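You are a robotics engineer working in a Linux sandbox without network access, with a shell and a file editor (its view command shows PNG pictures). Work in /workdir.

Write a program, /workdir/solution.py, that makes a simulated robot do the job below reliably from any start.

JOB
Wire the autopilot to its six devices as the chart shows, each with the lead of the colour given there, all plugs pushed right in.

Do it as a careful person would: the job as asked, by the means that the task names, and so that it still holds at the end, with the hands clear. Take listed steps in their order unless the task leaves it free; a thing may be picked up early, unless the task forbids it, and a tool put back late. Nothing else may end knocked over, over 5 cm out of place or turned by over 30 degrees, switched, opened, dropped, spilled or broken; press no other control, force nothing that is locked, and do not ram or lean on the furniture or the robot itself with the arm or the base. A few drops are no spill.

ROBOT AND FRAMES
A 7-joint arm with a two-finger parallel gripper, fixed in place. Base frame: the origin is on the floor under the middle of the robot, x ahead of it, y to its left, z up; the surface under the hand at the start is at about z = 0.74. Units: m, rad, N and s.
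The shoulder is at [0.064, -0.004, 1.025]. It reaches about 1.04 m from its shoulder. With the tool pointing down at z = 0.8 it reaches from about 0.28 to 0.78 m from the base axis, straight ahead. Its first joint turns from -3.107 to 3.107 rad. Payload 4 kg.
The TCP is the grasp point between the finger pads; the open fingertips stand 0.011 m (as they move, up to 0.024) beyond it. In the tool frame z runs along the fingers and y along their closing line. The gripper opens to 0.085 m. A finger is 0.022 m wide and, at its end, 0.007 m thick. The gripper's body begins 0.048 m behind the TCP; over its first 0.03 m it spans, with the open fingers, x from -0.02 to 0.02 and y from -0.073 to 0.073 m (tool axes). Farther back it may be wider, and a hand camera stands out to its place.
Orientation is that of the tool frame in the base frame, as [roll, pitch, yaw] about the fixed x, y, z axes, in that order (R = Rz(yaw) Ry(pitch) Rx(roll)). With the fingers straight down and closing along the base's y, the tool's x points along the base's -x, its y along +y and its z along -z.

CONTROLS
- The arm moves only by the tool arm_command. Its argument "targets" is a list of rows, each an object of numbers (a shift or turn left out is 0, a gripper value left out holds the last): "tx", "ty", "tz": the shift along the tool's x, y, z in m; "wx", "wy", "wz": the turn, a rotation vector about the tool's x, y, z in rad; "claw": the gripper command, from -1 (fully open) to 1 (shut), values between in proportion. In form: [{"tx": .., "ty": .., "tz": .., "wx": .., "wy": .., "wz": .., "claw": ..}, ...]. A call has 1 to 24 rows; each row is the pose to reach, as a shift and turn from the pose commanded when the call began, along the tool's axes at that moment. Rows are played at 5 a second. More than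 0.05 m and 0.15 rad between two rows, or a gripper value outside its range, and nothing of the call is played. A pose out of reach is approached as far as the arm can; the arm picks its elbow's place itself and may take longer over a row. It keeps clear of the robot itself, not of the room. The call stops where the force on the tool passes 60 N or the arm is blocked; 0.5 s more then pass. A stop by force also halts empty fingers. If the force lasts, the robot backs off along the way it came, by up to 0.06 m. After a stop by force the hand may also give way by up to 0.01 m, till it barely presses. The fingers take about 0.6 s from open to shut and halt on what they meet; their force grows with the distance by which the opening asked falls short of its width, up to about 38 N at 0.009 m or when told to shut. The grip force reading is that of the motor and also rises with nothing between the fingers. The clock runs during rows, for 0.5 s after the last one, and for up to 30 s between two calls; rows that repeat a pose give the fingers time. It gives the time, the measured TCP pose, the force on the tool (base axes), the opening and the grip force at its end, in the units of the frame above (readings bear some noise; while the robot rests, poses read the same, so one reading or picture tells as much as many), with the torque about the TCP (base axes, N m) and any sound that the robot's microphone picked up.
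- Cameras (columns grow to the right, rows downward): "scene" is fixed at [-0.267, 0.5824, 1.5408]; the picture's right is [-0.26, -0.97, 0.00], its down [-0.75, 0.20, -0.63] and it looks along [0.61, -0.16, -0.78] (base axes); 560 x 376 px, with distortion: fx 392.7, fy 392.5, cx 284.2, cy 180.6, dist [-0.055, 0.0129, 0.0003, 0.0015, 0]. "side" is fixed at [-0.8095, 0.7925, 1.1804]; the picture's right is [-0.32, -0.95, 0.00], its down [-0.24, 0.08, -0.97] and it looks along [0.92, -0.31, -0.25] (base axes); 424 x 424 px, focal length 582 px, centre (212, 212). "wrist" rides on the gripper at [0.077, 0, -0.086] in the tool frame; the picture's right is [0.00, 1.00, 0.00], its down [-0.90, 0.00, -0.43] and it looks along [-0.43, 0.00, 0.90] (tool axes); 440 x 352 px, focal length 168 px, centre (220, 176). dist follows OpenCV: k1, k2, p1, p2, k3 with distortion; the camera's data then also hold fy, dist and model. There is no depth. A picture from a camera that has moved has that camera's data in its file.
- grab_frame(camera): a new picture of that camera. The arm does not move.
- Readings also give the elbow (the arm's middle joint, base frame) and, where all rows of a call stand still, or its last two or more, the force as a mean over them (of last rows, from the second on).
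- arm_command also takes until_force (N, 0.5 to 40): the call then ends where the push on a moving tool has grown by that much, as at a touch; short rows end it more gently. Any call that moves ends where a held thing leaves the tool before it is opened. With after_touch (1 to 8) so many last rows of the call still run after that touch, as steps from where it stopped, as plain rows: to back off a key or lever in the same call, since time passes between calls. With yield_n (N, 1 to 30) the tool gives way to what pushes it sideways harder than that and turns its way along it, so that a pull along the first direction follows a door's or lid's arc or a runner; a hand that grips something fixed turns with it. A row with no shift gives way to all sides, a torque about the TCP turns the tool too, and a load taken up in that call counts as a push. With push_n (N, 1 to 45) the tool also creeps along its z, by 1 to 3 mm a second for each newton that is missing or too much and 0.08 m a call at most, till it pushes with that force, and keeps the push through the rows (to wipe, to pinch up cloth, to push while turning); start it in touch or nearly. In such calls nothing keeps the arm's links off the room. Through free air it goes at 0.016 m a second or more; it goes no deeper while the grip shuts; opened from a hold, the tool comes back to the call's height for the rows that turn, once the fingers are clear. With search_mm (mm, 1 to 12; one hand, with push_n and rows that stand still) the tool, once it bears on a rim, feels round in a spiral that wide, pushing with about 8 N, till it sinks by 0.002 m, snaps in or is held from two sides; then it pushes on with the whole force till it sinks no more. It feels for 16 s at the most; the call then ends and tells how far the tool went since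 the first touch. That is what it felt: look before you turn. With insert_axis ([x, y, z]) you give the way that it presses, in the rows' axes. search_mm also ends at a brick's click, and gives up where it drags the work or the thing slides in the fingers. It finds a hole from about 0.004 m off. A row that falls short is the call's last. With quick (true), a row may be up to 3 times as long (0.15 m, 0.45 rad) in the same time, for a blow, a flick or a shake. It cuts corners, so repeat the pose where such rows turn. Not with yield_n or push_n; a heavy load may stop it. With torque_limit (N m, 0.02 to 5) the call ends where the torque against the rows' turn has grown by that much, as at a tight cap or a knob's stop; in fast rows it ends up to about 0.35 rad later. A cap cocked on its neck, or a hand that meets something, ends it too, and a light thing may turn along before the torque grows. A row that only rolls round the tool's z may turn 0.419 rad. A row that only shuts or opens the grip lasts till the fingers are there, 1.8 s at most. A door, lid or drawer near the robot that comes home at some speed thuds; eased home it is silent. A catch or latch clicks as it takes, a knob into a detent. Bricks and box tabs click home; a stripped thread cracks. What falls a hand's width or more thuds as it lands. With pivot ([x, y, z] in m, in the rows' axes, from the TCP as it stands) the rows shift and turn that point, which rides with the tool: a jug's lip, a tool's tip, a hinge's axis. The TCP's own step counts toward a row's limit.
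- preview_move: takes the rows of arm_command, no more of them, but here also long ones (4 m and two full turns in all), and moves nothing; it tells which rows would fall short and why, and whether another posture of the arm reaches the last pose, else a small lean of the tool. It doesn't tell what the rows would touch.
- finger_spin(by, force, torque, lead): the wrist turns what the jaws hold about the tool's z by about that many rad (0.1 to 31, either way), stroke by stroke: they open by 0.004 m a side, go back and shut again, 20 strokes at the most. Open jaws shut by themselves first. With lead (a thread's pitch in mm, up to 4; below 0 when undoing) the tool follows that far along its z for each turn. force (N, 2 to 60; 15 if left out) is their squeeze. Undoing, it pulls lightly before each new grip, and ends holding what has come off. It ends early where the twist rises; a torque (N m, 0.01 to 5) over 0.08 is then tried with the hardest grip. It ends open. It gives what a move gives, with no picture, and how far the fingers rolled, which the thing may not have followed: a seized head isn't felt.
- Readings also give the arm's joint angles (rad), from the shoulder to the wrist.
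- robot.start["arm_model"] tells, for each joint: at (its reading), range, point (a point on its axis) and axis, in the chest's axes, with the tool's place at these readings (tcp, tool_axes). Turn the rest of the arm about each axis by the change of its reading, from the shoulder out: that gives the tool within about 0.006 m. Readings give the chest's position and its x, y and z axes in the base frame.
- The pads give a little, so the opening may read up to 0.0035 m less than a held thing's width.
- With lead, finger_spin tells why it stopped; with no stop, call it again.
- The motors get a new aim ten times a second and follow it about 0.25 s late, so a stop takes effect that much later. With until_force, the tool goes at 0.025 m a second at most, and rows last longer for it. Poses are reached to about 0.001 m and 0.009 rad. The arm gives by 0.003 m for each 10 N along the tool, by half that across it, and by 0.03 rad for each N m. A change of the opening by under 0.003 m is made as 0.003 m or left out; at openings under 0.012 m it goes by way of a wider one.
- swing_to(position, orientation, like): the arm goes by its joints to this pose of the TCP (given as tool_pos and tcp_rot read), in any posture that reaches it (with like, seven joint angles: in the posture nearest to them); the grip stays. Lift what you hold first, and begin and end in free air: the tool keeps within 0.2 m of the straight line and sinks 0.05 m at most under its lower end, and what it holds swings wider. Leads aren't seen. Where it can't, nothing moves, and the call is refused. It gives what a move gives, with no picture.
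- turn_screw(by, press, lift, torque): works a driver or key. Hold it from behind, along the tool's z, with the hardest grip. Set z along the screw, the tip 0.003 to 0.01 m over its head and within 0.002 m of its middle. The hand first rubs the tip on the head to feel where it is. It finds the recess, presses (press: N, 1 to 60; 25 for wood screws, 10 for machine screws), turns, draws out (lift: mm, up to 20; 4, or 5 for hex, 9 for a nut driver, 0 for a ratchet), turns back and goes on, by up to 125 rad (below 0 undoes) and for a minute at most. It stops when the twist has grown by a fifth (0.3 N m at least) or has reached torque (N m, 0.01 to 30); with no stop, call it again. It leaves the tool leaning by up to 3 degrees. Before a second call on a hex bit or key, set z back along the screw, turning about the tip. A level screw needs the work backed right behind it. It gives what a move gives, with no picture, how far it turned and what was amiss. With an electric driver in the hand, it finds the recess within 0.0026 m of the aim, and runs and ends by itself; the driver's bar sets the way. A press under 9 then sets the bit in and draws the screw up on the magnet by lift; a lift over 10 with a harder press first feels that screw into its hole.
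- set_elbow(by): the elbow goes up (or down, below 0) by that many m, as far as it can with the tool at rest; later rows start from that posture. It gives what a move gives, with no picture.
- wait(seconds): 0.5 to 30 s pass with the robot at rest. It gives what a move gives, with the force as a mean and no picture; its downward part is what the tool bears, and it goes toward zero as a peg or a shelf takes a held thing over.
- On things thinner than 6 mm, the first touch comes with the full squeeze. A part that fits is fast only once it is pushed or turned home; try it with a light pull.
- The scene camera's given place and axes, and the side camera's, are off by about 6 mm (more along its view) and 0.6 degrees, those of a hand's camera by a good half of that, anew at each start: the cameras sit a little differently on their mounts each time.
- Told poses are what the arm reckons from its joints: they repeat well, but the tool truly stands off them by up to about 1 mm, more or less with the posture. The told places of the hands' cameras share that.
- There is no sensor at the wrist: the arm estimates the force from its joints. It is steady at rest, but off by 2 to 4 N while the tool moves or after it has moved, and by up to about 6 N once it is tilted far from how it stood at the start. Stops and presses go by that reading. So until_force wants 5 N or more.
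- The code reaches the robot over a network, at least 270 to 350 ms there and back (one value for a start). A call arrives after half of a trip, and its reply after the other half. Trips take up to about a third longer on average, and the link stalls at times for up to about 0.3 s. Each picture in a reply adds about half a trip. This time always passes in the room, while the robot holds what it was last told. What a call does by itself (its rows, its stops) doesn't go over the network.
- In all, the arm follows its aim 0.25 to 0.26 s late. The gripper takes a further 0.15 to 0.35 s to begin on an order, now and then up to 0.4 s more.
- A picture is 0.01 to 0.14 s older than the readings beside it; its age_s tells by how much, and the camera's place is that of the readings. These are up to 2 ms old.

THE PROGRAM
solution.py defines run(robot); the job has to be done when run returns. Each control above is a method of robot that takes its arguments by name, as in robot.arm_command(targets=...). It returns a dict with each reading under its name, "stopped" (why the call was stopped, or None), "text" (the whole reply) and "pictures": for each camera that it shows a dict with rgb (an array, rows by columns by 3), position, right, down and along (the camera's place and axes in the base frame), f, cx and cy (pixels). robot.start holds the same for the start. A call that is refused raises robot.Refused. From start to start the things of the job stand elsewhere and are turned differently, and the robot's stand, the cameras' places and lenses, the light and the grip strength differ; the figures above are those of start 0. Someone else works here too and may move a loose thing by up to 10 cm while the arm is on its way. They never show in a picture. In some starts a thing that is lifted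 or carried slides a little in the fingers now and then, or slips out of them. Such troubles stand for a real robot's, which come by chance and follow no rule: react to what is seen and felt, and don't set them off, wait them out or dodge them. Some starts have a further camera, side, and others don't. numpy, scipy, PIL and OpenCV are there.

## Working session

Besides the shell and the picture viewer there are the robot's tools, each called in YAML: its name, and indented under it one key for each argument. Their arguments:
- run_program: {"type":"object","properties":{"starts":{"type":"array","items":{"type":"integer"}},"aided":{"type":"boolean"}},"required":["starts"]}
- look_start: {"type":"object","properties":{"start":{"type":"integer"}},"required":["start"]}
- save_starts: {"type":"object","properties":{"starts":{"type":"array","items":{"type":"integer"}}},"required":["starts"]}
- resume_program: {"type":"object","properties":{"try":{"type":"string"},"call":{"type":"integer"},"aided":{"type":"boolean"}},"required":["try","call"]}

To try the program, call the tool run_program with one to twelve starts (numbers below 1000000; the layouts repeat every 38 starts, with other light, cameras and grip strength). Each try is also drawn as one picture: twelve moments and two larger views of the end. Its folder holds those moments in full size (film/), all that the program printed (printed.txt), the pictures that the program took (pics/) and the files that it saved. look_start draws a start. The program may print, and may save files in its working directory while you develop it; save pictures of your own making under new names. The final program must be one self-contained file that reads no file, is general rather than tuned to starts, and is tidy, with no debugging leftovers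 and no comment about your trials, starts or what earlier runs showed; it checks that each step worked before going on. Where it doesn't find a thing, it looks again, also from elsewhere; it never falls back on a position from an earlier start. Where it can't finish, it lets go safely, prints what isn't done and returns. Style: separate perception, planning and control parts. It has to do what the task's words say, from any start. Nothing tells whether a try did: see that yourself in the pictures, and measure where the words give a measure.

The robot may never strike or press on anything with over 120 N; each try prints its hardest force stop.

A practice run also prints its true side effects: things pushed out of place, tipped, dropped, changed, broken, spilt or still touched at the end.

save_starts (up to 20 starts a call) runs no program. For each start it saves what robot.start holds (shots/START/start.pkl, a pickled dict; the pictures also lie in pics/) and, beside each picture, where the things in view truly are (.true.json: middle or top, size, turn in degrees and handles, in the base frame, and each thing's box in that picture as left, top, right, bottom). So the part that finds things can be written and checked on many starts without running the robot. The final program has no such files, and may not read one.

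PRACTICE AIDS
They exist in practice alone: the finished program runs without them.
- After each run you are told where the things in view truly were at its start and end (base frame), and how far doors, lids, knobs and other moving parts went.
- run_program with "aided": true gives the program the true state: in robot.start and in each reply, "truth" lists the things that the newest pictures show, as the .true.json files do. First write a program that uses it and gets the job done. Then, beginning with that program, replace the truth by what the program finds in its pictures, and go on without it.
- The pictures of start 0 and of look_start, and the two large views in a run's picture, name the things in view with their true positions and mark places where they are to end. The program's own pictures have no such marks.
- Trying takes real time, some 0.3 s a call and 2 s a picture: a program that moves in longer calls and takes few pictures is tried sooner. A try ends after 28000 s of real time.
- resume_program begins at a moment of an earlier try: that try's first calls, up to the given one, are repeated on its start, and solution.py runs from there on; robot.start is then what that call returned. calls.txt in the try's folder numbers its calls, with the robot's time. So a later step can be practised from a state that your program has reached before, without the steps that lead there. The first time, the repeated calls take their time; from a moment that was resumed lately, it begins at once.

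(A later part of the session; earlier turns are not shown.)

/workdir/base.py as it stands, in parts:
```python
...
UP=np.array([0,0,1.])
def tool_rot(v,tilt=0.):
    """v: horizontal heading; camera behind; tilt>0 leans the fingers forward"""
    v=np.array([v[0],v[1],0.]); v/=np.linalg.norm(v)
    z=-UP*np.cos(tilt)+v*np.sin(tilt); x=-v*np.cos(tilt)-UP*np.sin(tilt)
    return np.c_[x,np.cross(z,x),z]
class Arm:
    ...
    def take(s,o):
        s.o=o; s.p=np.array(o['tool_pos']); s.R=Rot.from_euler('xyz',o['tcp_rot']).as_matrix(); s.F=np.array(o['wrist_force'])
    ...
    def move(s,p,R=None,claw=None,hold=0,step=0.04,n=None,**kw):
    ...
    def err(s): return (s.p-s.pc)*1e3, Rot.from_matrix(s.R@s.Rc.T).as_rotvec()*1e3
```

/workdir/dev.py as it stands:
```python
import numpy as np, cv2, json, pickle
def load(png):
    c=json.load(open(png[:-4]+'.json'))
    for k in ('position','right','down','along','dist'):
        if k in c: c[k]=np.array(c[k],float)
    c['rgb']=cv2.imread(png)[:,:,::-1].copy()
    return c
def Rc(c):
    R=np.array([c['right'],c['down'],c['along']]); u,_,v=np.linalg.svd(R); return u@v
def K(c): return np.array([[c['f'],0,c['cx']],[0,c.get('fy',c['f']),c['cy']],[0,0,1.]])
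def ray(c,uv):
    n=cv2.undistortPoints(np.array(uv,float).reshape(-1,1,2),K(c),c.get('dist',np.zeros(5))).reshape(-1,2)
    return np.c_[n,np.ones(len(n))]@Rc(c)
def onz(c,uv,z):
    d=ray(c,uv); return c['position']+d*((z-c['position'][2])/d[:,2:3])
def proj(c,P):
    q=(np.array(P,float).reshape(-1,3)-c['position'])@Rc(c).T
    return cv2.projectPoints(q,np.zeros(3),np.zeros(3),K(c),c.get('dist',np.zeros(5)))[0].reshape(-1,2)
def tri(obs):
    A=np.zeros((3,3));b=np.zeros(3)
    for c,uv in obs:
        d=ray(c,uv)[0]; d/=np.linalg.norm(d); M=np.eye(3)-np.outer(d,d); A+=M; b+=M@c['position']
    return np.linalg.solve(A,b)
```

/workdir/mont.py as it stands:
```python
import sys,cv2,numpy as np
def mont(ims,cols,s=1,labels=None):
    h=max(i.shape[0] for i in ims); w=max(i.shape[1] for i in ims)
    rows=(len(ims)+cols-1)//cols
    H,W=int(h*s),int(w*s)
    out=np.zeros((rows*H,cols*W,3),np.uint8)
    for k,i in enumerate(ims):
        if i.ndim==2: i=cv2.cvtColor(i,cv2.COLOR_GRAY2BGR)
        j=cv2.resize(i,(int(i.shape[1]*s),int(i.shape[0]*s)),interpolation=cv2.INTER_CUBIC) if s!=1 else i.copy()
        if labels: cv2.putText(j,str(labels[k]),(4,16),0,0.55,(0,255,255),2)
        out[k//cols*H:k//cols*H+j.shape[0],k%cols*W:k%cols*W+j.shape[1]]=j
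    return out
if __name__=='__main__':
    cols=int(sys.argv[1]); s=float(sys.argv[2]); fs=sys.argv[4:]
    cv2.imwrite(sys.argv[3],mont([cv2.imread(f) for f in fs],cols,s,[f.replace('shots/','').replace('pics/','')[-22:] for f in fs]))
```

resume_program:
  try: "004_start0"
  call: 34
  aided: true

```text
start 0: the program ran to its end; ended at 215 s after 99 calls; force stops 0; side effects: ap blue lead b is still touched; picture: runs/005_start0/film.png
truly, at the start (base frame, m): blue lead middle [0.16, 0.445, 0.744]; blue plug middle [0.201, 0.554, 0.746], turned -9.0 degrees; blue plug middle [0.159, 0.559, 0.746], turned -9.0 degrees; yellow lead middle [0.244, 0.422, 0.743]; yellow plug middle [0.359, 0.419, 0.746], turned -79.0 degrees; yellow plug middle [0.353, 0.46, 0.746], turned -81.0 degrees; white lead middle [-0.003, 0.528, 0.742]; white plug middle [0.103, 0.574, 0.746], turned -56.0 degrees; white plug middle [0.079, 0.609, 0.746], turned -56.0 degrees; green lead middle [0.42, 0.144, 0.744]; green plug middle [0.488, 0.237, 0.746], turned -42.0 degrees; green plug middle [0.497, 0.221, 0.746], turned -40.0 degrees; orange lead middle [0.209, 0.389, 0.744]; orange plug middle [0.233, 0.499, 0.747], turned -26.0 degrees; orange plug middle [0.277, 0.487, 0.747], turned -23.0 degrees; red lead middle [0.387, 0.193, 0.742]
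truly, at the end (base frame, m): blue lead middle [0.085, 0.58, 0.752]; blue plug middle [0.211, 0.56, 0.746], turned -84.0 degrees; blue plug middle [0.158, 0.684, 0.776], turned -45.0 degrees; yellow lead middle [0.244, 0.422, 0.743]; yellow plug middle [0.359, 0.419, 0.746], turned -79.0 degrees; yellow plug middle [0.353, 0.46, 0.746], turned -81.0 degrees; white lead middle [-0.003, 0.528, 0.742]; white plug middle [0.103, 0.574, 0.746], turned -56.0 degrees; white plug middle [0.079, 0.609, 0.746], turned -56.0 degrees; green lead middle [0.42, 0.144, 0.744]; green plug middle [0.488, 0.237, 0.746], turned -42.0 degrees; green plug middle [0.497, 0.221, 0.746], turned -40.0 degrees; orange lead middle [0.209, 0.389, 0.744]; orange plug middle [0.233, 0.499, 0.747], turned -26.0 degrees; orange plug middle [0.277, 0.487, 0.747], turned -23.0 degrees; red lead middle [0.387, 0.193, 0.742]
0 0 3 from [-278.7261   -1.8148   36.5937] to [-278.2896    3.9181   36.2929] F [ 1.7677 -8.5559  1.8   ] None , 1.0]]
0 0.5 3 from [-278.4477   -2.4506   35.7957] to [-278.5059    3.4235   36.1934] F [ 2.3334 -7.2831  1.8   ] None , 1.0]]
0 1 3 from [-278.5642   -2.4507   36.1961] to [-278.5682    2.4955   36.1782] F [  3.889  -11.1015   3.9   ] None , 1.0]]
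0 1.5 3 from [-278.3106   -2.026    36.5961] to [-278.3353    3.6665   36.1352] F [ 1.9799 -7.4953  1.1   ] None , 1.0]]
0 2 3 from [-278.7349   -2.026    38.2961] to [-278.4059    3.576    36.7062] F [ 2.8991 -7.2831 -0.1   ] None , 1.0]]
0 -0.5 3 from [-279.3005   -2.1675   35.2961] to [-278.2772    3.7051   36.5934] F [ 3.8183 -7.4953  4.3   ] None , 1.0]]
0 -1 3 from [-278.9719   -2.2381   35.2957] to [-278.7223    2.6048   34.8363] F [  4.879  -11.2429   2.8   ] None , 1.0]]
0.5 0 3 from [-278.1234   -2.2381   36.1957] to [-278.8095    2.5746   36.2924] F [ 1.8385 -9.3337  5.6   ] None , 1.0]]
1 0 3 from [-277.4621   -2.4503   36.0961] to [-278.1732    3.9575   36.2506] F [ 1.8385 -7.7781  3.6   ] None , 1.0]]
1.5 0 3 from [-276.8257   -2.0967   36.2961] to [-277.4537    3.6046   36.4506] F [-0.3536 -6.576   2.7   ] None , 1.0]]
2 0 3 from [-276.3307   -2.3089   35.6961] to [-277.3497    3.9967   36.4085] F [-0.495  -7.7074  2.9   ] None , 1.0]]
-0.5 0 3 from [-279.4127   -1.6022   35.5961] to [-279.1631    2.3941   36.4363] F [  3.5355 -11.7379   7.    ] None , 1.0]]
-1 0 3 from [-279.442    -1.1775   36.5961] to [-280.5017    1.8408   34.9482] F [  1.697  -10.7479   3.2   ] None , 1.0]]
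-1.5 0 3 from [-280.0325   -2.3088   36.3957] to [-280.7766    1.8995   35.0343] F [ 2.192  -8.8387  3.2   ] None , 1.0]]
```

```bash
cd /workdir; cat > e4.py <<'E'
def run(robot):
    a=Arm(robot)
    u=np.array([.7071,-.7071,0]); v=np.array([.7071,.7071,0]); c=np.array([.382,.502,.74])-u*.0067-v*.0065
    B=np.array([u,v,UP])
    def P(uu,vv,z): return c+u*uu+v*vv+UP*z
    claw=lambda g:1-2*g/.085
    off=np.array([-0.0248,-0.0003,0.0249]); R=tool_rot(v,.2)
    tip=lambda:B@(a.p+a.R@off-c)*1e3
    def rep(s): print(s,a.o['t'],'tip',tip(),'cmd',B@(a.pc+a.Rc@off-c)*1e3,'F',B@a.F,a.err()[1]@B.T,a.o['stopped'],a.o['text'].split('chest axes')[1][60:])
    u0,z0=-.2778,.0365
    a.move(P(u0,-.002,z0)-R@off,R,hold=1); rep('pre')
    for k in range(22):
        a.move(a.pc+v*.002,hold=1); rep('push')
        if (B@a.F)[1]<-45: break
        if k==12: robot.grab_frame(camera='wrist')
    o=robot.grab_frame(camera='wrist'); print([t for t in o['truth'] if 'blue plug' in t['name']])
    for k in range(22):
        a.move(a.pc-v*.004,hold=1); rep('pull')
        if tip()[1]<-2: break
    for du,dz in ((2.5,1),(-2,-2)):
        a.move(P(u0+du/1e3,-.004,z0+dz/1e3)-R@off,R,hold=1); rep('pre')
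        a.move(P(u0+du/1e3,.001,z0+dz/1e3)-R@off,R,hold=1); rep('pre')
        o=robot.arm_command(targets=[{}]*10,push_n=30,search_mm=4,insert_axis=list(a.Rc.T@v)); a.take(o); rep('search'); print(o['text'])
        a.pc,a.Rc=a.p.copy(),a.R.copy()
        a.move(a.pc,hold=2); rep('rest')
        if du<0: break
        for k in range(22):
            a.move(a.pc-v*.008,hold=1); rep('pull')
            if tip()[1]<-2: break
    a.move(a.pc,claw=claw(.026),hold=3); rep('open'); a.move(a.pc+UP*.03-v*.02,hold=2);o=robot.grab_frame(camera='wrist'); print([t for t in o['truth'] if 'blue' in t['name']])
    a.move(a.pc+UP*.05+v*.07,tool_rot(v),claw=-1,hold=2); robot.grab_frame(camera='wrist')
E
cat base.py e4.py > solution.py
```

```text
(no output)
```

resume_program:
  try: "004_start0"
  call: 34
  aided: true

```text
start 0: the program ran to its end; ended at 135 s after 52 calls; force stops 0; side effects: none; picture: runs/006_start0/film.png
truly, at the start (base frame, m): blue lead middle [0.16, 0.445, 0.744]; blue plug middle [0.201, 0.554, 0.746], turned -9.0 degrees; blue plug middle [0.159, 0.559, 0.746], turned -9.0 degrees; yellow lead middle [0.244, 0.422, 0.743]; yellow plug middle [0.359, 0.419, 0.746], turned -79.0 degrees; yellow plug middle [0.353, 0.46, 0.746], turned -81.0 degrees; white lead middle [-0.003, 0.528, 0.742]; white plug middle [0.103, 0.574, 0.746], turned -56.0 degrees; white plug middle [0.079, 0.609, 0.746], turned -56.0 degrees; green lead middle [0.42, 0.144, 0.744]; green plug middle [0.488, 0.237, 0.746], turned -42.0 degrees; green plug middle [0.497, 0.221, 0.746], turned -40.0 degrees; orange lead middle [0.209, 0.389, 0.744]; orange plug middle [0.233, 0.499, 0.747], turned -26.0 degrees; orange plug middle [0.277, 0.487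, 0.747], turned -23.0 degrees; red lead middle [0.387, 0.193, 0.742]
truly, at the end (base frame, m): blue lead middle [0.091, 0.588, 0.753]; blue plug middle [0.211, 0.56, 0.746], turned -85.0 degrees; blue plug middle [0.171, 0.694, 0.776], turned -45.0 degrees; yellow lead middle [0.244, 0.422, 0.743]; yellow plug middle [0.359, 0.419, 0.746], turned -79.0 degrees; yellow plug middle [0.353, 0.46, 0.746], turned -81.0 degrees; white lead middle [-0.003, 0.528, 0.742]; white plug middle [0.103, 0.574, 0.746], turned -56.0 degrees; white plug middle [0.079, 0.609, 0.746], turned -56.0 degrees; green lead middle [0.42, 0.144, 0.744]; green plug middle [0.488, 0.237, 0.746], turned -42.0 degrees; green plug middle [0.497, 0.221, 0.746], turned -40.0 degrees; orange lead middle [0.209, 0.389, 0.744]; orange plug middle [0.233, 0.499, 0.747], turned -26.0 degrees; orange plug middle [0.277, 0.487, 0.747], turned -23.0 degrees; red lead middle [0.387, 0.193, 0.742]
3 tip [-278.2484   11.0573   34.8338] cmd [-278.2484   11.0573   34.8338] F [-0.7778  0.2121 -1.1   ] [0. 0. 0.] None 
pull 116.6 tip [-278.253    10.991    34.9873] cmd [-278.2484    3.0575   34.8338] F [-4.3133 13.0813 -4.7   ] [12.9933  3.0112  0.3219] None , 1.0]]
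pull 118.0 tip [-278.3672   -4.4983   34.6351] cmd [-278.2484   -4.9423   34.8338] F [ 0.8485  3.1112 -1.    ] [ 0.0054 -1.9898  0.7983] None  pop
pre 119.2 tip [-279.8575   -3.48     33.8369] cmd [-279.7946   -3.9999   34.5   ] F [-0.9899  2.8284 -2.3   ] [-2.9996 -3.5224 -0.514 ] None 
pre 120.4 tip [-279.504     1.077    33.5785] cmd [-279.7946    1.       34.5   ] F [ 0.0707  1.6263 -1.5   ] [-4.9996 -3.5233 -0.5105] None 
search 126.9 tip [-278.1612   11.3321   34.9143] cmd [-279.7946    1.       34.5   ] F [-0.7778  0.6364 -1.7   ] [-66.9785 -12.5277   1.1059] stopped in row 10: it sank and bears again, or is held from two sides; the commanded pose is now the measured one , 1.0]]
heard: snap
stopped in row 10: it sank and bears again, or is held from two sides; the commanded pose is now the measured one
t: 126.9
tool_pos: [0.1639, 0.6875, 0.7963]
tcp_rot: [-3.129, 0.133, -2.353]
wrist_force: [-0.1, 1.0, -1.7]
mean force: [-4.27, -5.39, 0.96]
moment: [-0.32, 0.12, 0.05]
finger_gap: 0.0168
grasp_force: 37.6
joint angles: [1.342, 1.119, -0.34, 0.85, 0.442, 1.136, 2.271]
elbow: [0.151, 0.3661, 1.211]
joints allow a turn about the tool's z of: [5.934, -0.873]
the tool went since the first touch: [0.0085, 0.0056, 0.003]
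chest position: [0.0, -0.0002, 1.0249]
chest axes: [[1.0, -0.0001, 0.0], [0.0001, 1.0, 0.0001], [0.0, -0.0001, 1.0]]
heard: snap
stopped in row 10: it sank and bears again, or is held from two sides; the commanded pose is now the measured one
rest 128.4 tip [-278.2278   11.2893   34.8605] cmd [-278.1612   11.3321   34.9143] F [ 0.2828 -0.4243 -1.5   ] [-1.9905 -2.9802 -0.3949] None 
open 130.4 tip [-277.945    11.5721   34.4605] cmd [-278.1612   11.3321   34.9143] F [-0.1414  1.4142 -0.3   ] [-1.9905 -2.9802 -0.3949] None 
[{'name': 'blue lead', 'centre': [0.091, 0.588, 0.753], 'corners': [[0.186, 0.558, 0.746], [0.153, 0.677, 0.777], [0.024, 0.583, 0.746], [0.031, 0.551, 0.746]], 'top_z': 0.777}, {'name': 'blue plug', 'centre': [0.211, 0.56, 0.746], 'size': [0.017, 0.013, 0.034], 'yaw': -85.0, 'tilt': 90, 'foot_top_z': [0.74, 0.753]}, {'name': 'blue plug', 'centre': [0.171, 0.694, 0.776], 'size': [0.017, 0.013, 0.034], 'yaw': -45.0, 'tilt': 89, 'foot_top_z': [0.769, 0.783]}]
```

```bash
cd /workdir; head -52 runs/006_start0/printed.txt | cut -c1-230 | grep -v -e chest -e elbow -e joint; python3 mont.py 2 2 v/a.png $(ls runs/006_start0/pics/*wrist.png | tail -4)
```

```text
pre 63.8 tip [-278.0898   -2.4903   36.6352] cmd [-277.7947   -2.       36.5   ] F [-0.0707  2.7577 -0.3   ] [-2.9986  1.5641 -1.4914] None 
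push 65.1 tip [-278.1605   -0.1568   36.5352] cmd [-277.7947   -0.       36.5   ] F [-0.6364  2.192  -0.1   ] [-2.9986  1.5641 -1.4914] None 
push 66.3 tip [-278.6346    1.6818   36.4348] cmd [-277.7947    2.       36.5   ] F [-1.4142  1.1314 -1.7   ] [-2.9968  3.5248 -1.097 ] None 
push 67.6 tip [-278.5848    2.5106   36.306 ] cmd [-277.7947    3.9999   36.5   ] F [-0.6364 -0.6364 -0.8   ] [-3.9985  1.5651 -1.4922] None 
push 68.8 tip [-278.6431    3.0376   36.2477] cmd [-277.7947    5.9999   36.5   ] F [ 1.3435 -4.3133  0.6   ] [-6.0001  1.5613  0.5062] None , 1.0]]
push 70.1 tip [-278.3105    3.8071   36.3319] cmd [-277.7947    7.9998   36.5   ] F [ 1.2728 -5.374   1.4   ] [-9.9999 -0.4006  0.1156] None , 1.0]]
push 71.3 tip [-278.2103    4.1408   36.4032] cmd [-277.7947    9.9998   36.5   ] F [ 3.0405 -8.1316  2.    ] [-10.9997  -1.5637  -0.1133] None , 1.0]]
push 72.6 tip [-278.1149    5.445    36.0492] cmd [-277.7947   11.9998   36.5   ] F [  2.6163 -11.6671   3.1   ] [-12.9883 -10.4092   0.1575] None , 1.0]]
push 73.9 tip [-278.0441    5.476    36.0913] cmd [-277.7947   13.9997   36.5   ] F [  3.1112 -13.4349   3.6   ] [-14.9883 -10.4134   0.1679] None , 1.0]]
push 75.2 tip [-278.1356    6.6888   36.3056] cmd [-277.7947   15.9997   36.5   ] F [  4.0305 -15.4855   4.5   ] [-17.986  -12.3834  -0.1962] None , 1.0]]
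push 76.4 tip [-278.1393    6.7505   36.2908] cmd [-277.7947   17.9997   36.5   ] F [  4.9497 -19.2331   5.4   ] [-21.9781 -13.3859   0.6405] None , 1.0]]
push 77.8 tip [-278.1645   10.6491   36.1056] cmd [-277.7947   19.9996   36.5   ] F [  4.5254 -16.2633   4.3   ] [-17.9798 -12.3924   0.8037] None , 1.0]]
heard: snap
push 79.0 tip [-278.1396   10.6491   36.1063] cmd [-277.7947   21.9996   36.5   ] F [  5.8689 -20.0109   5.    ] [-17.9782 -13.3743   0.6139] None , 1.0]]
push 80.3 tip [-278.1474   10.6101   36.0498] cmd [-277.7947   23.9995   36.5   ] F [  7.6367 -24.3242   6.3   ] [-19.9596 -15.364    2.2494] None , 1.0]]
push 82.0 tip [-278.147    10.6711   35.9345] cmd [-277.7947   25.9995   36.5   ] F [  8.0609 -26.3041   7.1   ] [-23.9594 -15.3804   2.2799] None , 1.0]]
push 83.3 tip [-278.1676   10.6812   35.9497] cmd [-277.7947   27.9995   36.5   ] F [  9.0509 -29.4154   8.2   ] [-26.954  -17.358    1.9319] None , 1.0]]
push 84.5 tip [-278.1496   10.7222   35.7087] cmd [-277.7947   29.9994   36.5   ] F [  9.4751 -31.6781   9.3   ] [-31.9255 -20.3607   3.4258] None , 1.0]]
push 85.7 tip [-278.1949   10.7112   35.5952] cmd [-277.7947   31.9994   36.5   ] F [  8.1317 -32.3145   9.1   ] [-35.9216 -21.3663   3.285 ] None , 1.0]]
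push 87.0 tip [-278.2609   10.7499   35.5554] cmd [-277.7947   33.9993   36.5   ] F [  7.071  -33.7994   9.1   ] [-40.9102 -24.3463   2.8021] None , 1.0]]
push 88.2 tip [-278.3094   10.8592   35.3154] cmd [-277.7947   35.9993   36.5   ] F [  6.1518 -34.2944   8.6   ] [-45.8892 -26.3675   3.5098] None , 1.0]]
push 89.5 tip [-278.2838   10.9174   35.1032] cmd [-277.7947   37.9993   36.5   ] F [  5.6568 -35.355    8.8   ] [-49.8846 -27.3784   3.3877] None , 1.0]]
push 90.8 tip [-278.2614   11.0963   34.8643] cmd [-277.7947   39.9992   36.5   ] F [  4.5254 -36.2035   9.7   ] [-54.8608 -29.4094   4.1114] None , 1.0]]
push 92.0 tip [-278.2739   11.2306   34.4722] cmd [-277.7947   41.9992   36.5   ] F [  4.4547 -37.547    9.7   ] [-61.8573 -33.3727   2.54  ] None , 1.0]]
[{'name': 'blue plug', 'centre': [0.211, 0.56, 0.746], 'size': [0.017, 0.013, 0.034], 'yaw': -79.0, 'tilt': 90, 'foot_top_z': [0.74, 0.753]}, {'name': 'blue plug', 'centre': [0.171, 0.695, 0.776], 'size': [0.017, 0.013, 0.034], 'y
pull 93.7 tip [-278.3812   11.3864   34.478 ] cmd [-277.7947   37.9993   36.5   ] F [  6.1518 -34.0115   9.7   ] [-57.8701 -27.4601   4.4953] None , 1.0]]
pull 95.0 tip [-278.3862   11.2793   34.5158] cmd [-277.7947   33.9993   36.5   ] F [  7.6367 -31.8195   7.4   ] [-52.8849 -24.4694   4.9459] None , 1.0]]
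pull 96.2 tip [-278.3847   11.2325   34.5377] cmd [-277.7947   29.9994   36.5   ] F [  9.4751 -28.9911   6.8   ] [-44.9285 -19.448    3.7333] None , 1.0]]
pull 97.5 tip [-278.3442   11.1351   34.6907] cmd [-277.7947   25.9995   36.5   ] F [  7.566  -23.5464   5.6   ] [-35.9435 -15.4652   4.3712] None , 1.0]]
pull 98.7 tip [-278.2669   11.0648   34.6896] cmd [-277.7947   21.9996   36.5   ] F [  5.7275 -17.7482   3.7   ] [-28.9645 -13.4351   2.687 ] None , 1.0]]
pull 100.0 tip [-278.2219   10.9941   34.7902] cmd [-277.7947   17.9997   36.5   ] F [  3.2527 -11.5964   1.    ] [-21.9673 -12.4256   2.8283] None , 1.0]]
pull 101.2 tip [-278.1728   11.0317   34.8472] cmd [-277.7947   13.9997   36.5   ] F [ 0.7778 -4.0305 -1.    ] [-12.9895  -6.4904   1.9267] None , 1.0]]
pull 102.5 tip [-278.094    11.0985   34.9498] cmd [-277.7947    9.9998   36.5   ] F [-0.7778  2.7577 -5.4   ] [-5.9972 -4.5074  0.2956] None 
pull 103.8 tip [-278.0776   11.0236   35.0538] cmd [-277.7947    5.9999   36.5   ] F [-3.7476 10.8186 -8.7   ] [ 1.0039 -3.5195  1.479 ] None , 1.0]]
pull 105.0 tip [-278.0485   10.9787   35.0004] cmd [-277.7947    2.       36.5   ] F [ -5.4447  16.4754 -10.4   ] [ 6.002  -3.5153  0.4702] None , 1.0]]
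pull 106.3 tip [-277.6742   10.6504   35.0464] cmd [-277.7947   -2.       36.5   ] F [ -7.0003  21.708  -12.4   ] [10.9999 -0.3977  0.1114] None , 1.0]]
pull 107.5 tip [-278.04     -4.3603   36.9961] cmd [-277.7947   -5.9999   36.5   ] F [ 0.2828  3.3941 -0.9   ] [-0.9995 -5.4818 -0.9139] None  pop
pre 108.8 tip [-275.6359   -3.5118   38.2961] cmd [-275.2947   -3.9999   37.5   ] F [-0.0707  2.192  -0.6   ] [-0.9995 -5.4818 -0.9139] None 
pre 110.0 tip [-275.848     1.5087   38.0961] cmd [-275.2947    1.       37.5   ] F [ 0.2828  2.687  -0.8   ] [-0.9995 -5.4818 -0.9139] None 
search 113.8 tip [-278.2484   11.0573   34.8338] cmd [-275.2947    1.       37.5   ] F [-0.8485 -0.2828 -1.2   ] [-98.9827 -13.553    0.1539] stopped in row 10: it sank and bears again, or is held from two sides; the commanded pos
stopped in row 10: it sank and bears again, or is held from two sides; the commanded pose is now the measured one
t: 113.8
tool_pos: [0.1641, 0.6879, 0.7971]
tcp_rot: [-3.128, 0.101, -2.354]
wrist_force: [-0.8, 0.4, -1.2]
mean force: [-6.35, -7.48, 1.43]
moment: [-0.07, 0.16, -0.07]
finger_gap: 0.0168
grasp_force: 37.8
```

View /workdir/v/a.png

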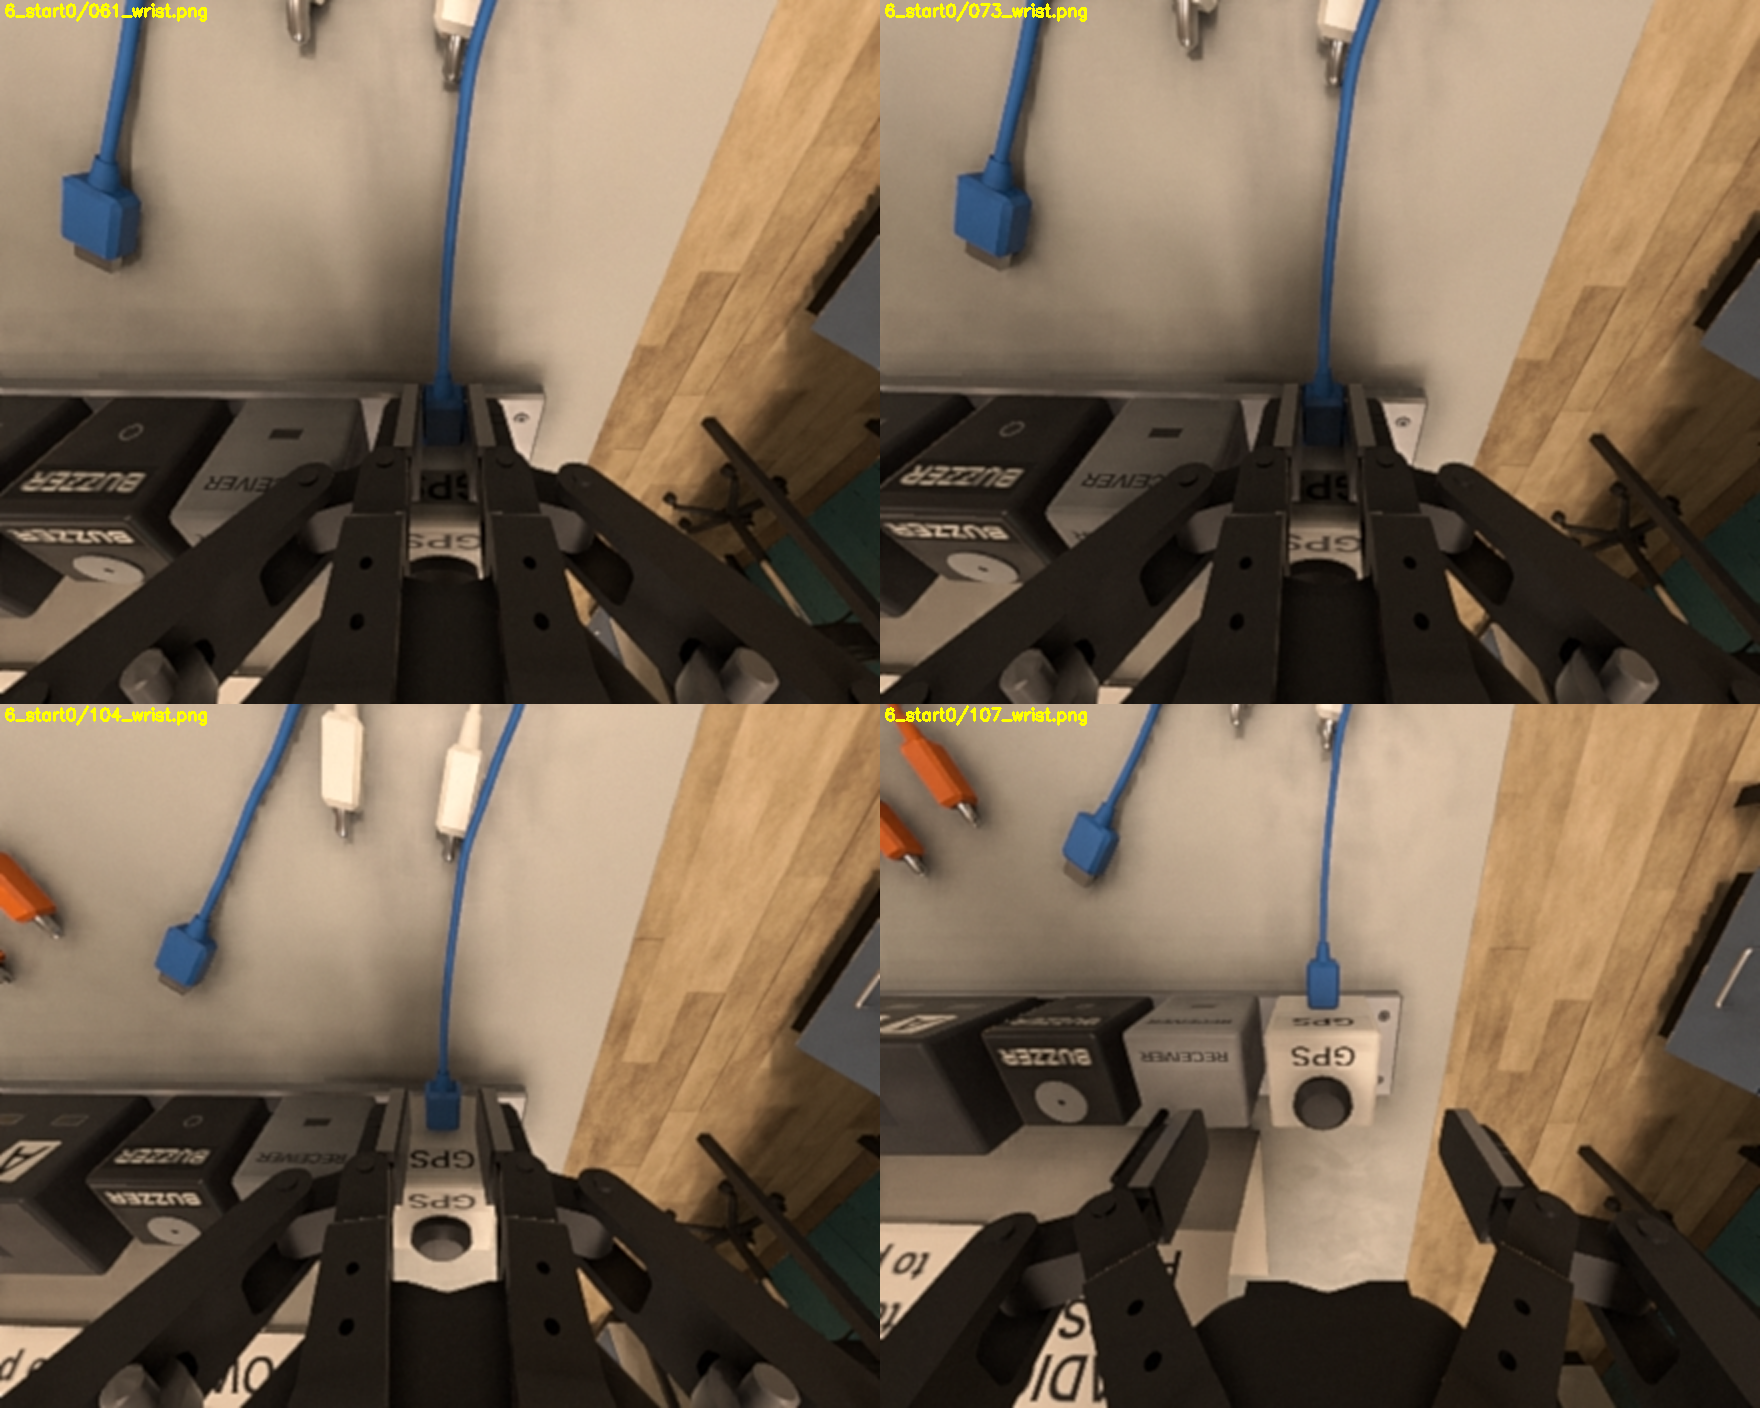

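```bash
cd /workdir; mkdir -p src; cat > src/a_head.py <<'E'
"""Wires the autopilot to its six devices as the chart shows.

The rail frame has its origin on the table under the middle of the autopilot's front:
u runs along the row of boxes from the GPS to POWER, v into their fronts, z up.
Lengths are in metres, angles in radians.
"""
import itertools
from dataclasses import dataclass, field

import cv2
import numpy as np
from scipy import ndimage
from scipy.optimize import least_squares, linear_sum_assignment, minimize
from scipy.spatial.transform import Rotation

MM = 0.001
UP = np.array([0.0, 0.0, 1.0])
TABLE_Z = 0.74
E
cat > t_coarse.py <<'E'
import pickle,sys,time
from dev import *
from mont import mont
from scipy.optimize import minimize
from scipy import ndimage
BOX=[(-.28,.052,.056,.072,'light'),(-.215,.052,.056,.072,None),(-.15,.052,.056,.072,'dark'),(0,.222,.066,.082,'dark'),(.15,.052,.056,.072,'teal'),(.215,.052,.056,.072,'purple'),(.28,.052,.056,.072,'red')]
def maps(rgb):
    f=rgb.astype(np.float32)/255
    hsv=cv2.cvtColor(f,cv2.COLOR_RGB2HSV); h,s,v=cv2.split(hsv)
    ref=np.percentile(v,75)
    def hue(c,w): return np.clip(2-2*np.abs((h-c+180)%360-180)/w,0,1)
    r=lambda x,a,b:np.clip((x-a)/(b-a),0,1)
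    M=dict(red=hue(358,16)*r(s,.45,.6),purple=hue(280,45)*r(s,.15,.3),teal=hue(170,30)*r(s,.25,.4),dark=r(v/ref,.55,.4),light=r(v/ref,.6,.9)*r(s,.45,.3))
    return {k:cv2.GaussianBlur(m.astype(np.float32),(0,0),1.2) for k,m in M.items()}
def pts(b):
    g=np.array([-.36,0,.36]); n=3 if b[1]<.1 else 7
    return np.array([(b[0]+a*b[1],b[2]*(.5+c),.042+e*(b[3]-.012)) for a in np.linspace(-1,1,n)*(b[1]/2-.007)/b[1] for c in g for e in g])
def proj2(c,P):
    q=(P-c['position'])@Rc(c).T; z=np.maximum(q[...,2],1e-3); x,y=q[...,0]/z,q[...,1]/z
    r2=np.minimum(x*x+y*y,1.5); d=c.get('dist',np.zeros(5)); k=1+d[0]*r2+d[1]*r2*r2
    return np.stack([c['f']*x*k+c['cx']-.5,c['f']*y*k+c['cy']-.5],-1)
def score(poses,cams):
    co,si=np.cos(poses[:,2:3]),np.sin(poses[:,2:3]); tot=0
    for b in BOX:
        if not b[4]: continue
        p=pts(b); P=np.stack([poses[:,:1]+co*p[:,0]-si*p[:,1],poses[:,1:2]+si*p[:,0]+co*p[:,1],.74+p[:,2]+0*co],-1)
        s=0
        for c,M in cams:
            uv=proj2(c,P); s=s+ndimage.map_coordinates(M[b[4]],[uv[...,1],uv[...,0]],order=1).mean(-1)
        tot=tot+np.log(.03+s/len(cams))
    return tot
def find(pics):
    cams=[(c,maps(c['rgb'])) for c in pics]
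    cand=[]
    for c,M in cams:
        n,lab,st,ce=cv2.connectedComponentsWithStats((M['purple']>.5).astype(np.uint8))
        for k in np.argsort(-st[1:,4])[:6]+1:
            p=onz(c,ce[k],.785)[0]
            if np.hypot(*p[:2])<1.1: cand+=[(p[0]-.215*np.cos(a)+.028*np.sin(a),p[1]-.215*np.sin(a)-.028*np.cos(a),a) for a in np.radians(np.arange(0,360,5))]
    cand=np.array(cand); s=score(cand,cams)
    res=[]
    for k in np.argsort(-s)[:3]:
        r=minimize(lambda x:-score(x[None],cams)[0],cand[k],method='Nelder-Mead',options=dict(initial_simplex=cand[k]+np.r_[np.zeros((1,3)),np.diag([.02,.02,.06])],xatol=5e-4,fatol=1e-3))
        res.append((r.fun,r.x))
    return min(res,key=lambda r:r[0])
def draw(c,x):
    im=c['rgb'][:,:,::-1].copy(); co,si=np.cos(x[2]),np.sin(x[2])
    for b in BOX:
        p=np.array([(b[0]+a*b[1]/2,d*b[2],b[3]) for a,d in((-1,0),(1,0),(1,1),(-1,1))])
        P=np.c_[x[0]+co*p[:,0]-si*p[:,1],x[1]+si*p[:,0]+co*p[:,1],.74+p[:,2]]
        cv2.polylines(im,[np.int32(proj2(c,P)*16)],True,(0,255,255),1,cv2.LINE_AA,4)
    return im
if __name__=='__main__':
    np.set_printoptions(precision=3,suppress=True)
    ims=[];out={}
    for s in range(38):
        P=pickle.load(open(f'shots/{s}/start.pkl','rb'))['pictures']; t=time.time()
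        f,x=find(list(P.values())); f2,x2=find([P['scene'],P['wrist']]); f3,x3=find([P['scene']])
        co,si=np.cos(x[2]),np.sin(x[2]); out[s]=x
        print(s,round(f,1),round(f2,1),round(f3,1),x,x2-x,x3-x,'base',np.array([-co*x[0]-si*x[1],si*x[0]-co*x[1]]),round(time.time()-t,1))
        ims.append(draw(P['scene'],x))
    pickle.dump(out,open('coarse.pkl','wb'))
    cv2.imwrite('v/a.png',mont(ims[:12],3,1))
E
python3 t_coarse.py
```

```text
0 2.4 2.0 1.5 [0.378 0.496 5.506] [ 0.     0.002 -0.003] [ 0.004  0.001 -0.002] base [ 0.079 -0.619] 0.7
1 2.3 1.8 0.9 [0.49  0.459 5.499] [ 0.001  0.005 -0.008] [-0.001  0.01  -0.002] base [-0.023 -0.67 ] 0.7
2 2.0 1.6 1.1 [0.448 0.425 5.495] [0.001 0.002 0.004] [ 0.007  0.012 -0.072] base [-0.015 -0.617] 0.7
3 2.6 2.0 0.8 [0.581 0.354 5.53 ] [-0.001  0.001 -0.001] [0.004 0.025 0.005] base [-0.182 -0.656] 0.6
4 2.7 2.5 2.3 [0.393 0.529 5.493] [ 0.001 -0.    -0.004] [ 0.002 -0.005 -0.002] base [ 0.1   -0.651] 0.8
5 2.5 1.4 1.0 [ 0.561 -0.006  4.748] [-0.002  0.001 -0.018] [-0.007 -0.001 -0.029] base [-0.026 -0.561] 0.7
6 2.3 2.5 2.3 [0.446 0.499 5.498] [ 0.006 -0.004  0.005] [ 0.018 -0.013  0.011] base [ 0.037 -0.669] 0.7
7 2.2 2.5 1.8 [0.562 0.144 4.719] [ 0.002 -0.003  0.011] [ 0.02  -0.024  0.004] base [ 0.141 -0.562] 0.8
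8 2.6 2.4 3.2 [0.409 0.539 5.509] [ 0.005 -0.002  0.005] [-0.002  0.007  0.004] base [ 0.084 -0.671] 0.8
9 2.9 2.1 2.7 [0.357 0.486 5.512] [ 0.018  0.012 -0.004] [ 0.024  0.005 -0.041] base [ 0.083 -0.597] 0.8
10 1.8 1.3 0.9 [0.369 0.569 5.498] [-0.     0.002  0.003] [-0.001  0.009 -0.006] base [ 0.141 -0.663] 0.8
11 2.1 1.9 2.0 [0.335 0.534 5.514] [ 0.003  0.001 -0.004] [ 0.017 -0.005 -0.01 ] base [ 0.131 -0.617] 0.8
12 1.5 1.5 1.2 [0.569 0.141 4.745] [-0.004  0.003 -0.018] [-0.002  0.003 -0.006] base [ 0.122 -0.573] 0.7
13 3.6 4.1 2.8 [ 0.555 -0.067  4.676] [ 0.013 -0.022  0.032] [ 0.011 -0.022  0.04 ] base [-0.047 -0.557] 0.8
14 2.8 3.2 3.4 [0.403 0.461 5.542] [ 0.001 -0.003 -0.008] [-0.007 -0.009 -0.046] base [ 0.014 -0.613] 0.7
15 1.7 1.6 1.3 [0.444 0.43  5.508] [0.002 0.    0.001] [0.004 0.001 0.006] base [-0.016 -0.618] 0.7
16 2.1 2.2 2.2 [0.478 0.395 5.539] [ 0.007  0.004 -0.035] [ 0.005  0.006 -0.033] base [-0.084 -0.615] 0.7
17 2.5 2.7 1.4 [ 0.449 -0.537  3.913] [-0.015 -0.012  0.041] [-0.011 -0.025 -0.001] base [-0.053 -0.698] 0.8
18 1.8 1.1 0.8 [ 0.665 -0.061  4.751] [ 0.007  0.003 -0.033] [ 0.007  0.011 -0.034] base [-0.087 -0.663] 0.7
19 3.4 4.3 2.8 [0.365 0.501 5.539] [ 0.006 -0.004 -0.069] [ 0.026 -0.001 -0.044] base [ 0.07  -0.616] 0.8
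20 2.7 2.2 0.9 [0.473 0.461 5.544] [ 0.005  0.012 -0.034] [ 0.006  0.014 -0.023] base [-0.039 -0.66 ] 0.8
21 3.3 2.4 2.8 [0.401 0.455 5.475] [0.006 0.006 0.036] [ 0.013 -0.001  0.058] base [ 0.052 -0.605] 0.7
22 2.3 2.7 1.0 [0.48  0.548 5.512] [0.002 0.    0.   ] [0.002 0.001 0.002] base [ 0.037 -0.727] 0.6
23 1.5 1.8 1.2 [0.459 0.529 5.502] [-0.    -0.     0.001] [-0.001  0.001  0.004] base [ 0.047 -0.699] 0.7
24 2.0 2.2 1.6 [0.614 0.185 4.733] [-0.002 -0.001 -0.049] [ 0.012 -0.026 -0.031] base [ 0.173 -0.618] 0.8
25 1.6 1.6 1.1 [0.483 0.458 5.501] [ 0.001 -0.002 -0.   ] [ 0.005 -0.005 -0.   ] base [-0.019 -0.666] 0.7
26 1.7 1.2 0.8 [0.582 0.357 5.504] [-0.001  0.001  0.   ] [-0.    -0.002  0.   ] base [-0.163 -0.662] 0.7
27 2.6 2.9 2.7 [0.478 0.535 5.506] [ 0.004 -0.003 -0.013] [ 0.017 -0.021  0.003] base [ 0.035 -0.717] 0.7
28 2.2 1.7 1.6 [0.38  0.565 5.506] [ 0.008 -0.005 -0.005] [-0.    -0.006 -0.018] base [ 0.126 -0.669] 0.8
29 3.1 1.7 1.6 [0.345 0.531 5.492] [-0.003  0.003  0.004] [-0.001  0.    -0.006] base [ 0.135 -0.619] 0.9
30 1.7 1.6 1.6 [0.437 0.43  5.517] [ 0.002 -0.001 -0.005] [-0.003 -0.003  0.006] base [-0.017 -0.613] 0.7
31 1.8 1.1 0.6 [0.567 0.13  4.729] [ 0.003  0.005 -0.026] [ 0.004  0.006 -0.026] base [ 0.12 -0.57] 0.7
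32 2.0 1.4 0.9 [ 0.571 -0.017  4.716] [0.    0.003 0.007] [0.001 0.001 0.012] base [-0.019 -0.571] 0.8
33 2.0 1.5 0.7 [0.394 0.524 5.516] [ 0.001  0.002 -0.008] [-0.008  0.01  -0.006] base [ 0.08  -0.651] 0.7
34 3.9 3.6 3.0 [0.331 0.522 5.566] [-0.002 -0.    -0.021] [ 0.061 -0.027 -0.092] base [ 0.094 -0.611] 0.8
35 3.2 2.5 1.3 [ 0.577 -0.026  4.711] [-0.     0.001 -0.003] [ 0.001 -0.002  0.004] base [-0.026 -0.577] 0.9
36 3.5 4.5 2.3 [ 0.352 -0.443  3.9  ] [-0.007 -0.05  -0.034] [-0.014 -0.04   0.012] base [-0.049 -0.564] 0.9
37 1.9 1.8 1.6 [0.398 0.453 5.51 ] [ 0.023  0.003 -0.008] [ 0.026  0.003 -0.031] base [ 0.031 -0.602] 0.8
```

View /workdir/v/a.png

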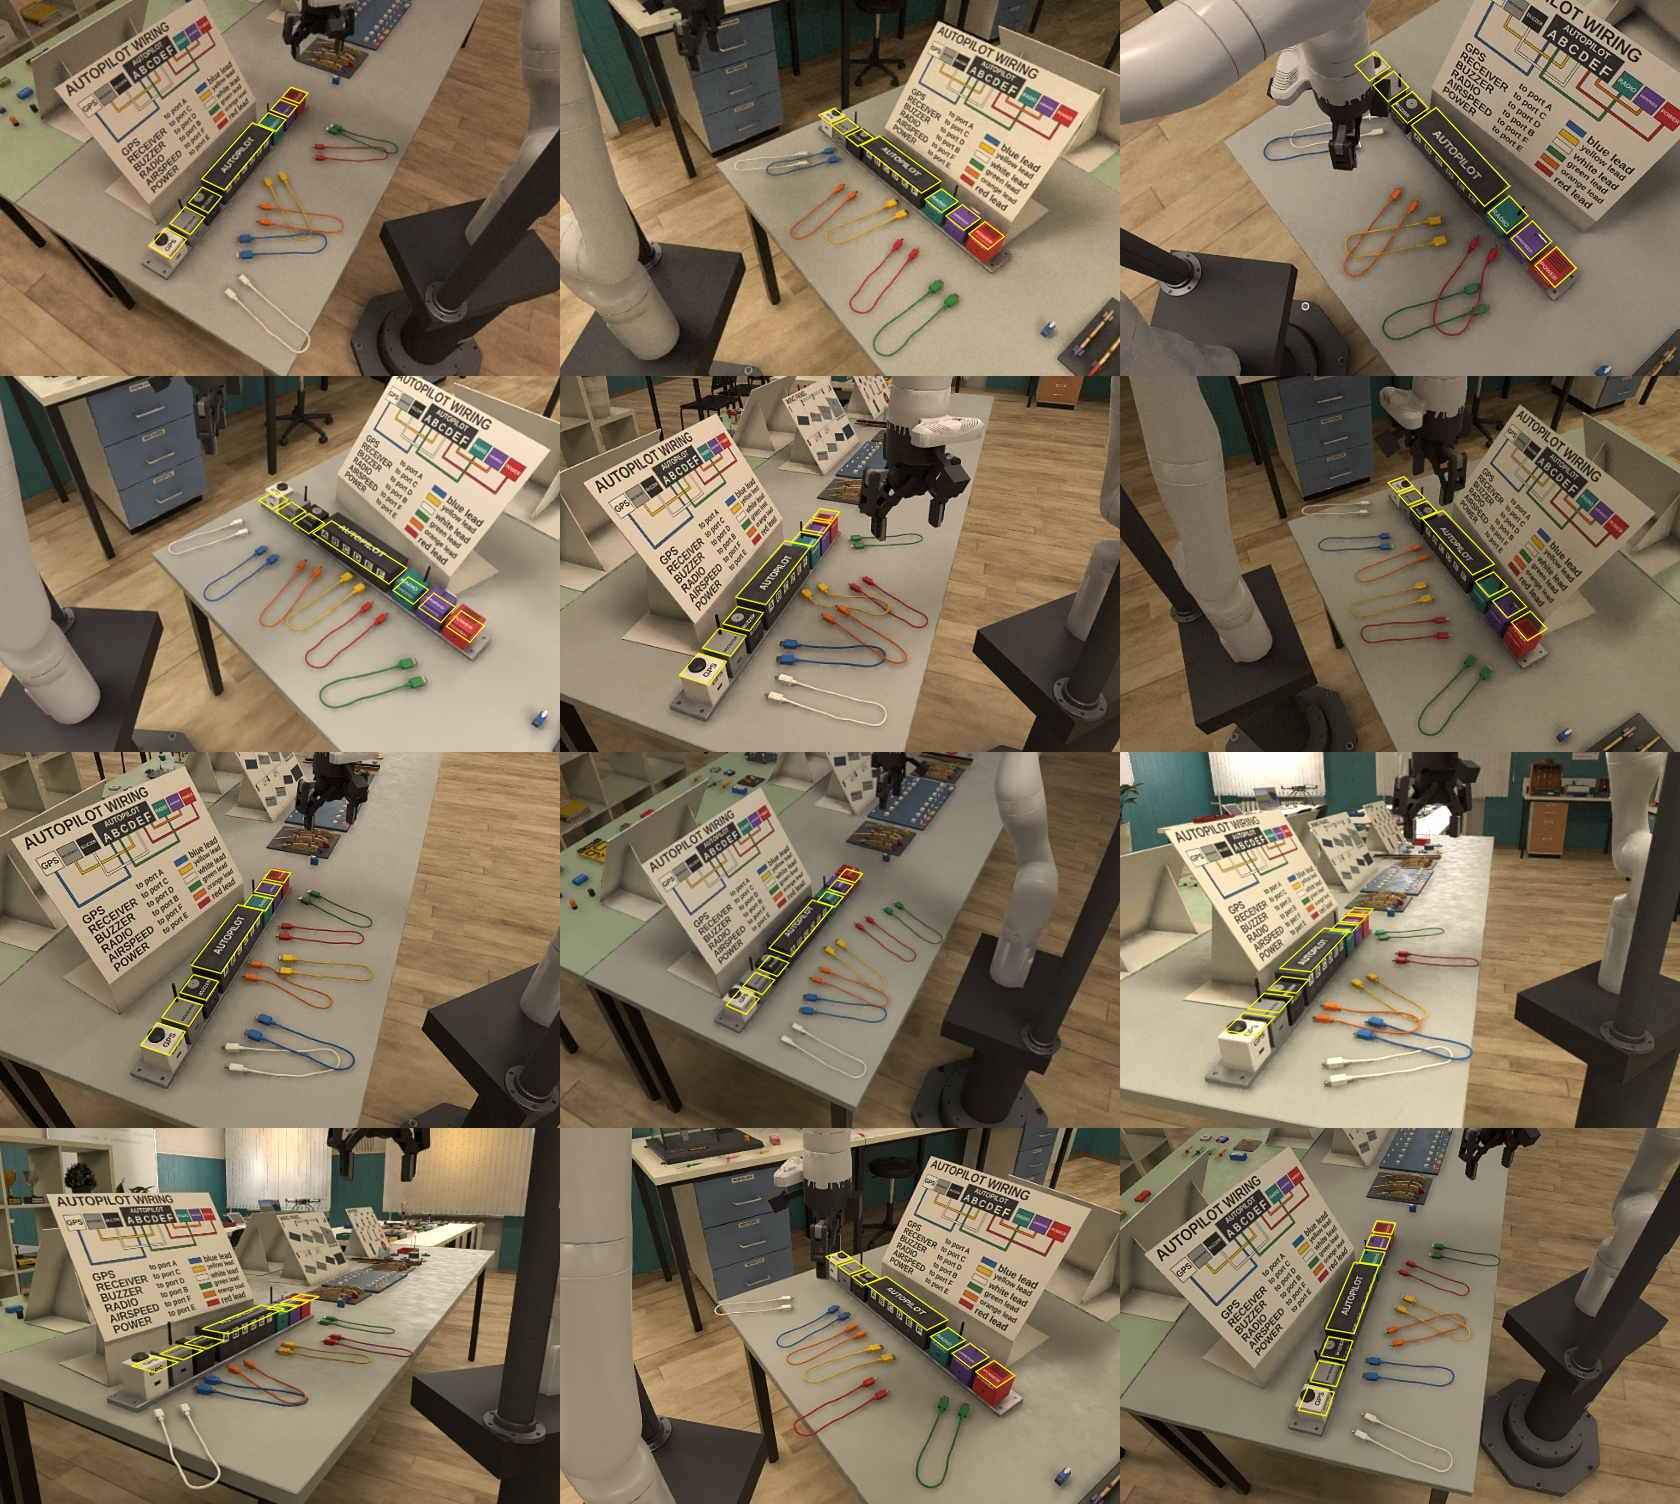

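```bash
cd /workdir; python3 - <<'E'
src=open('t_coarse.py').read()
body=src[src.index('from scipy.optimize'):src.index('def draw')]
dev=open('dev.py').read()
e='''
def run(robot):
    a=Arm(robot)
    f,x=find(list(robot.start['pictures'].values()))
    u=np.array([np.cos(x[2]),np.sin(x[2]),0]); v=np.cross(UP,u); c=np.array([x[0],x[1],.74])
    log=[]
    def psi(p,h):
        az=np.arctan2(p[1],p[0]-.06); return (az-np.arctan2(h[1],h[0]))
    def go(uu,vv,z,tilt,yaw=0,claw=None,pic=True):
        p=c+u*uu+v*vv+UP*z; h=v*np.cos(yaw)-u*np.sin(yaw)
        o=a.move(p,tool_rot(h,tilt),claw,hold=1)
        print((uu,vv,z,tilt,yaw),o['t'],o['stopped'],*a.err(),o['joint angles'],o['elbow'],'psi',round((psi(p,h)+np.pi)%(2*np.pi)-np.pi,2),[l[-16:] for l in o['text'].split('\\n') if 'allow' in l])
        if pic:
            g=robot.grab_frame(camera='wrist'); log.append(dict(o,pictures=g['pictures'],truth=g.get('truth')))
    a.move(a.pc+UP*max(0,1.1-a.pc[2]))
    go(0,-.13,.3,.15,pic=False)
    go(0,-.13,.21,.15)
    go(0,-.05,.42,.4)
    go(0,-.13,.21,.15,pic=False)
    go(-.2,-.13,.18,.15); go(-.22,-.06,.08,.35); go(-.1,-.07,.09,.2,-.5); go(0,-.05,.075,.35); go(0,-.04,.12,0); go(.1,-.07,.09,.2,.5); go(.22,-.06,.08,.35); go(.2,-.13,.18,.15)
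    go(0,-.12,.1,.15,0,claw=.3)
    for y in (.3,.6,.9,1.2,.6,0,-.3,-.6,-.9,-1.2): go(0,-.12,.1,.15,y,pic=abs(y)==.9)
    pickle.dump(dict(log=log,x=x),open('log.pkl','wb'))
'''
open('solution.py','w').write(open('base.py').read()+dev+body+e)
E
```

```text
(no output)
```

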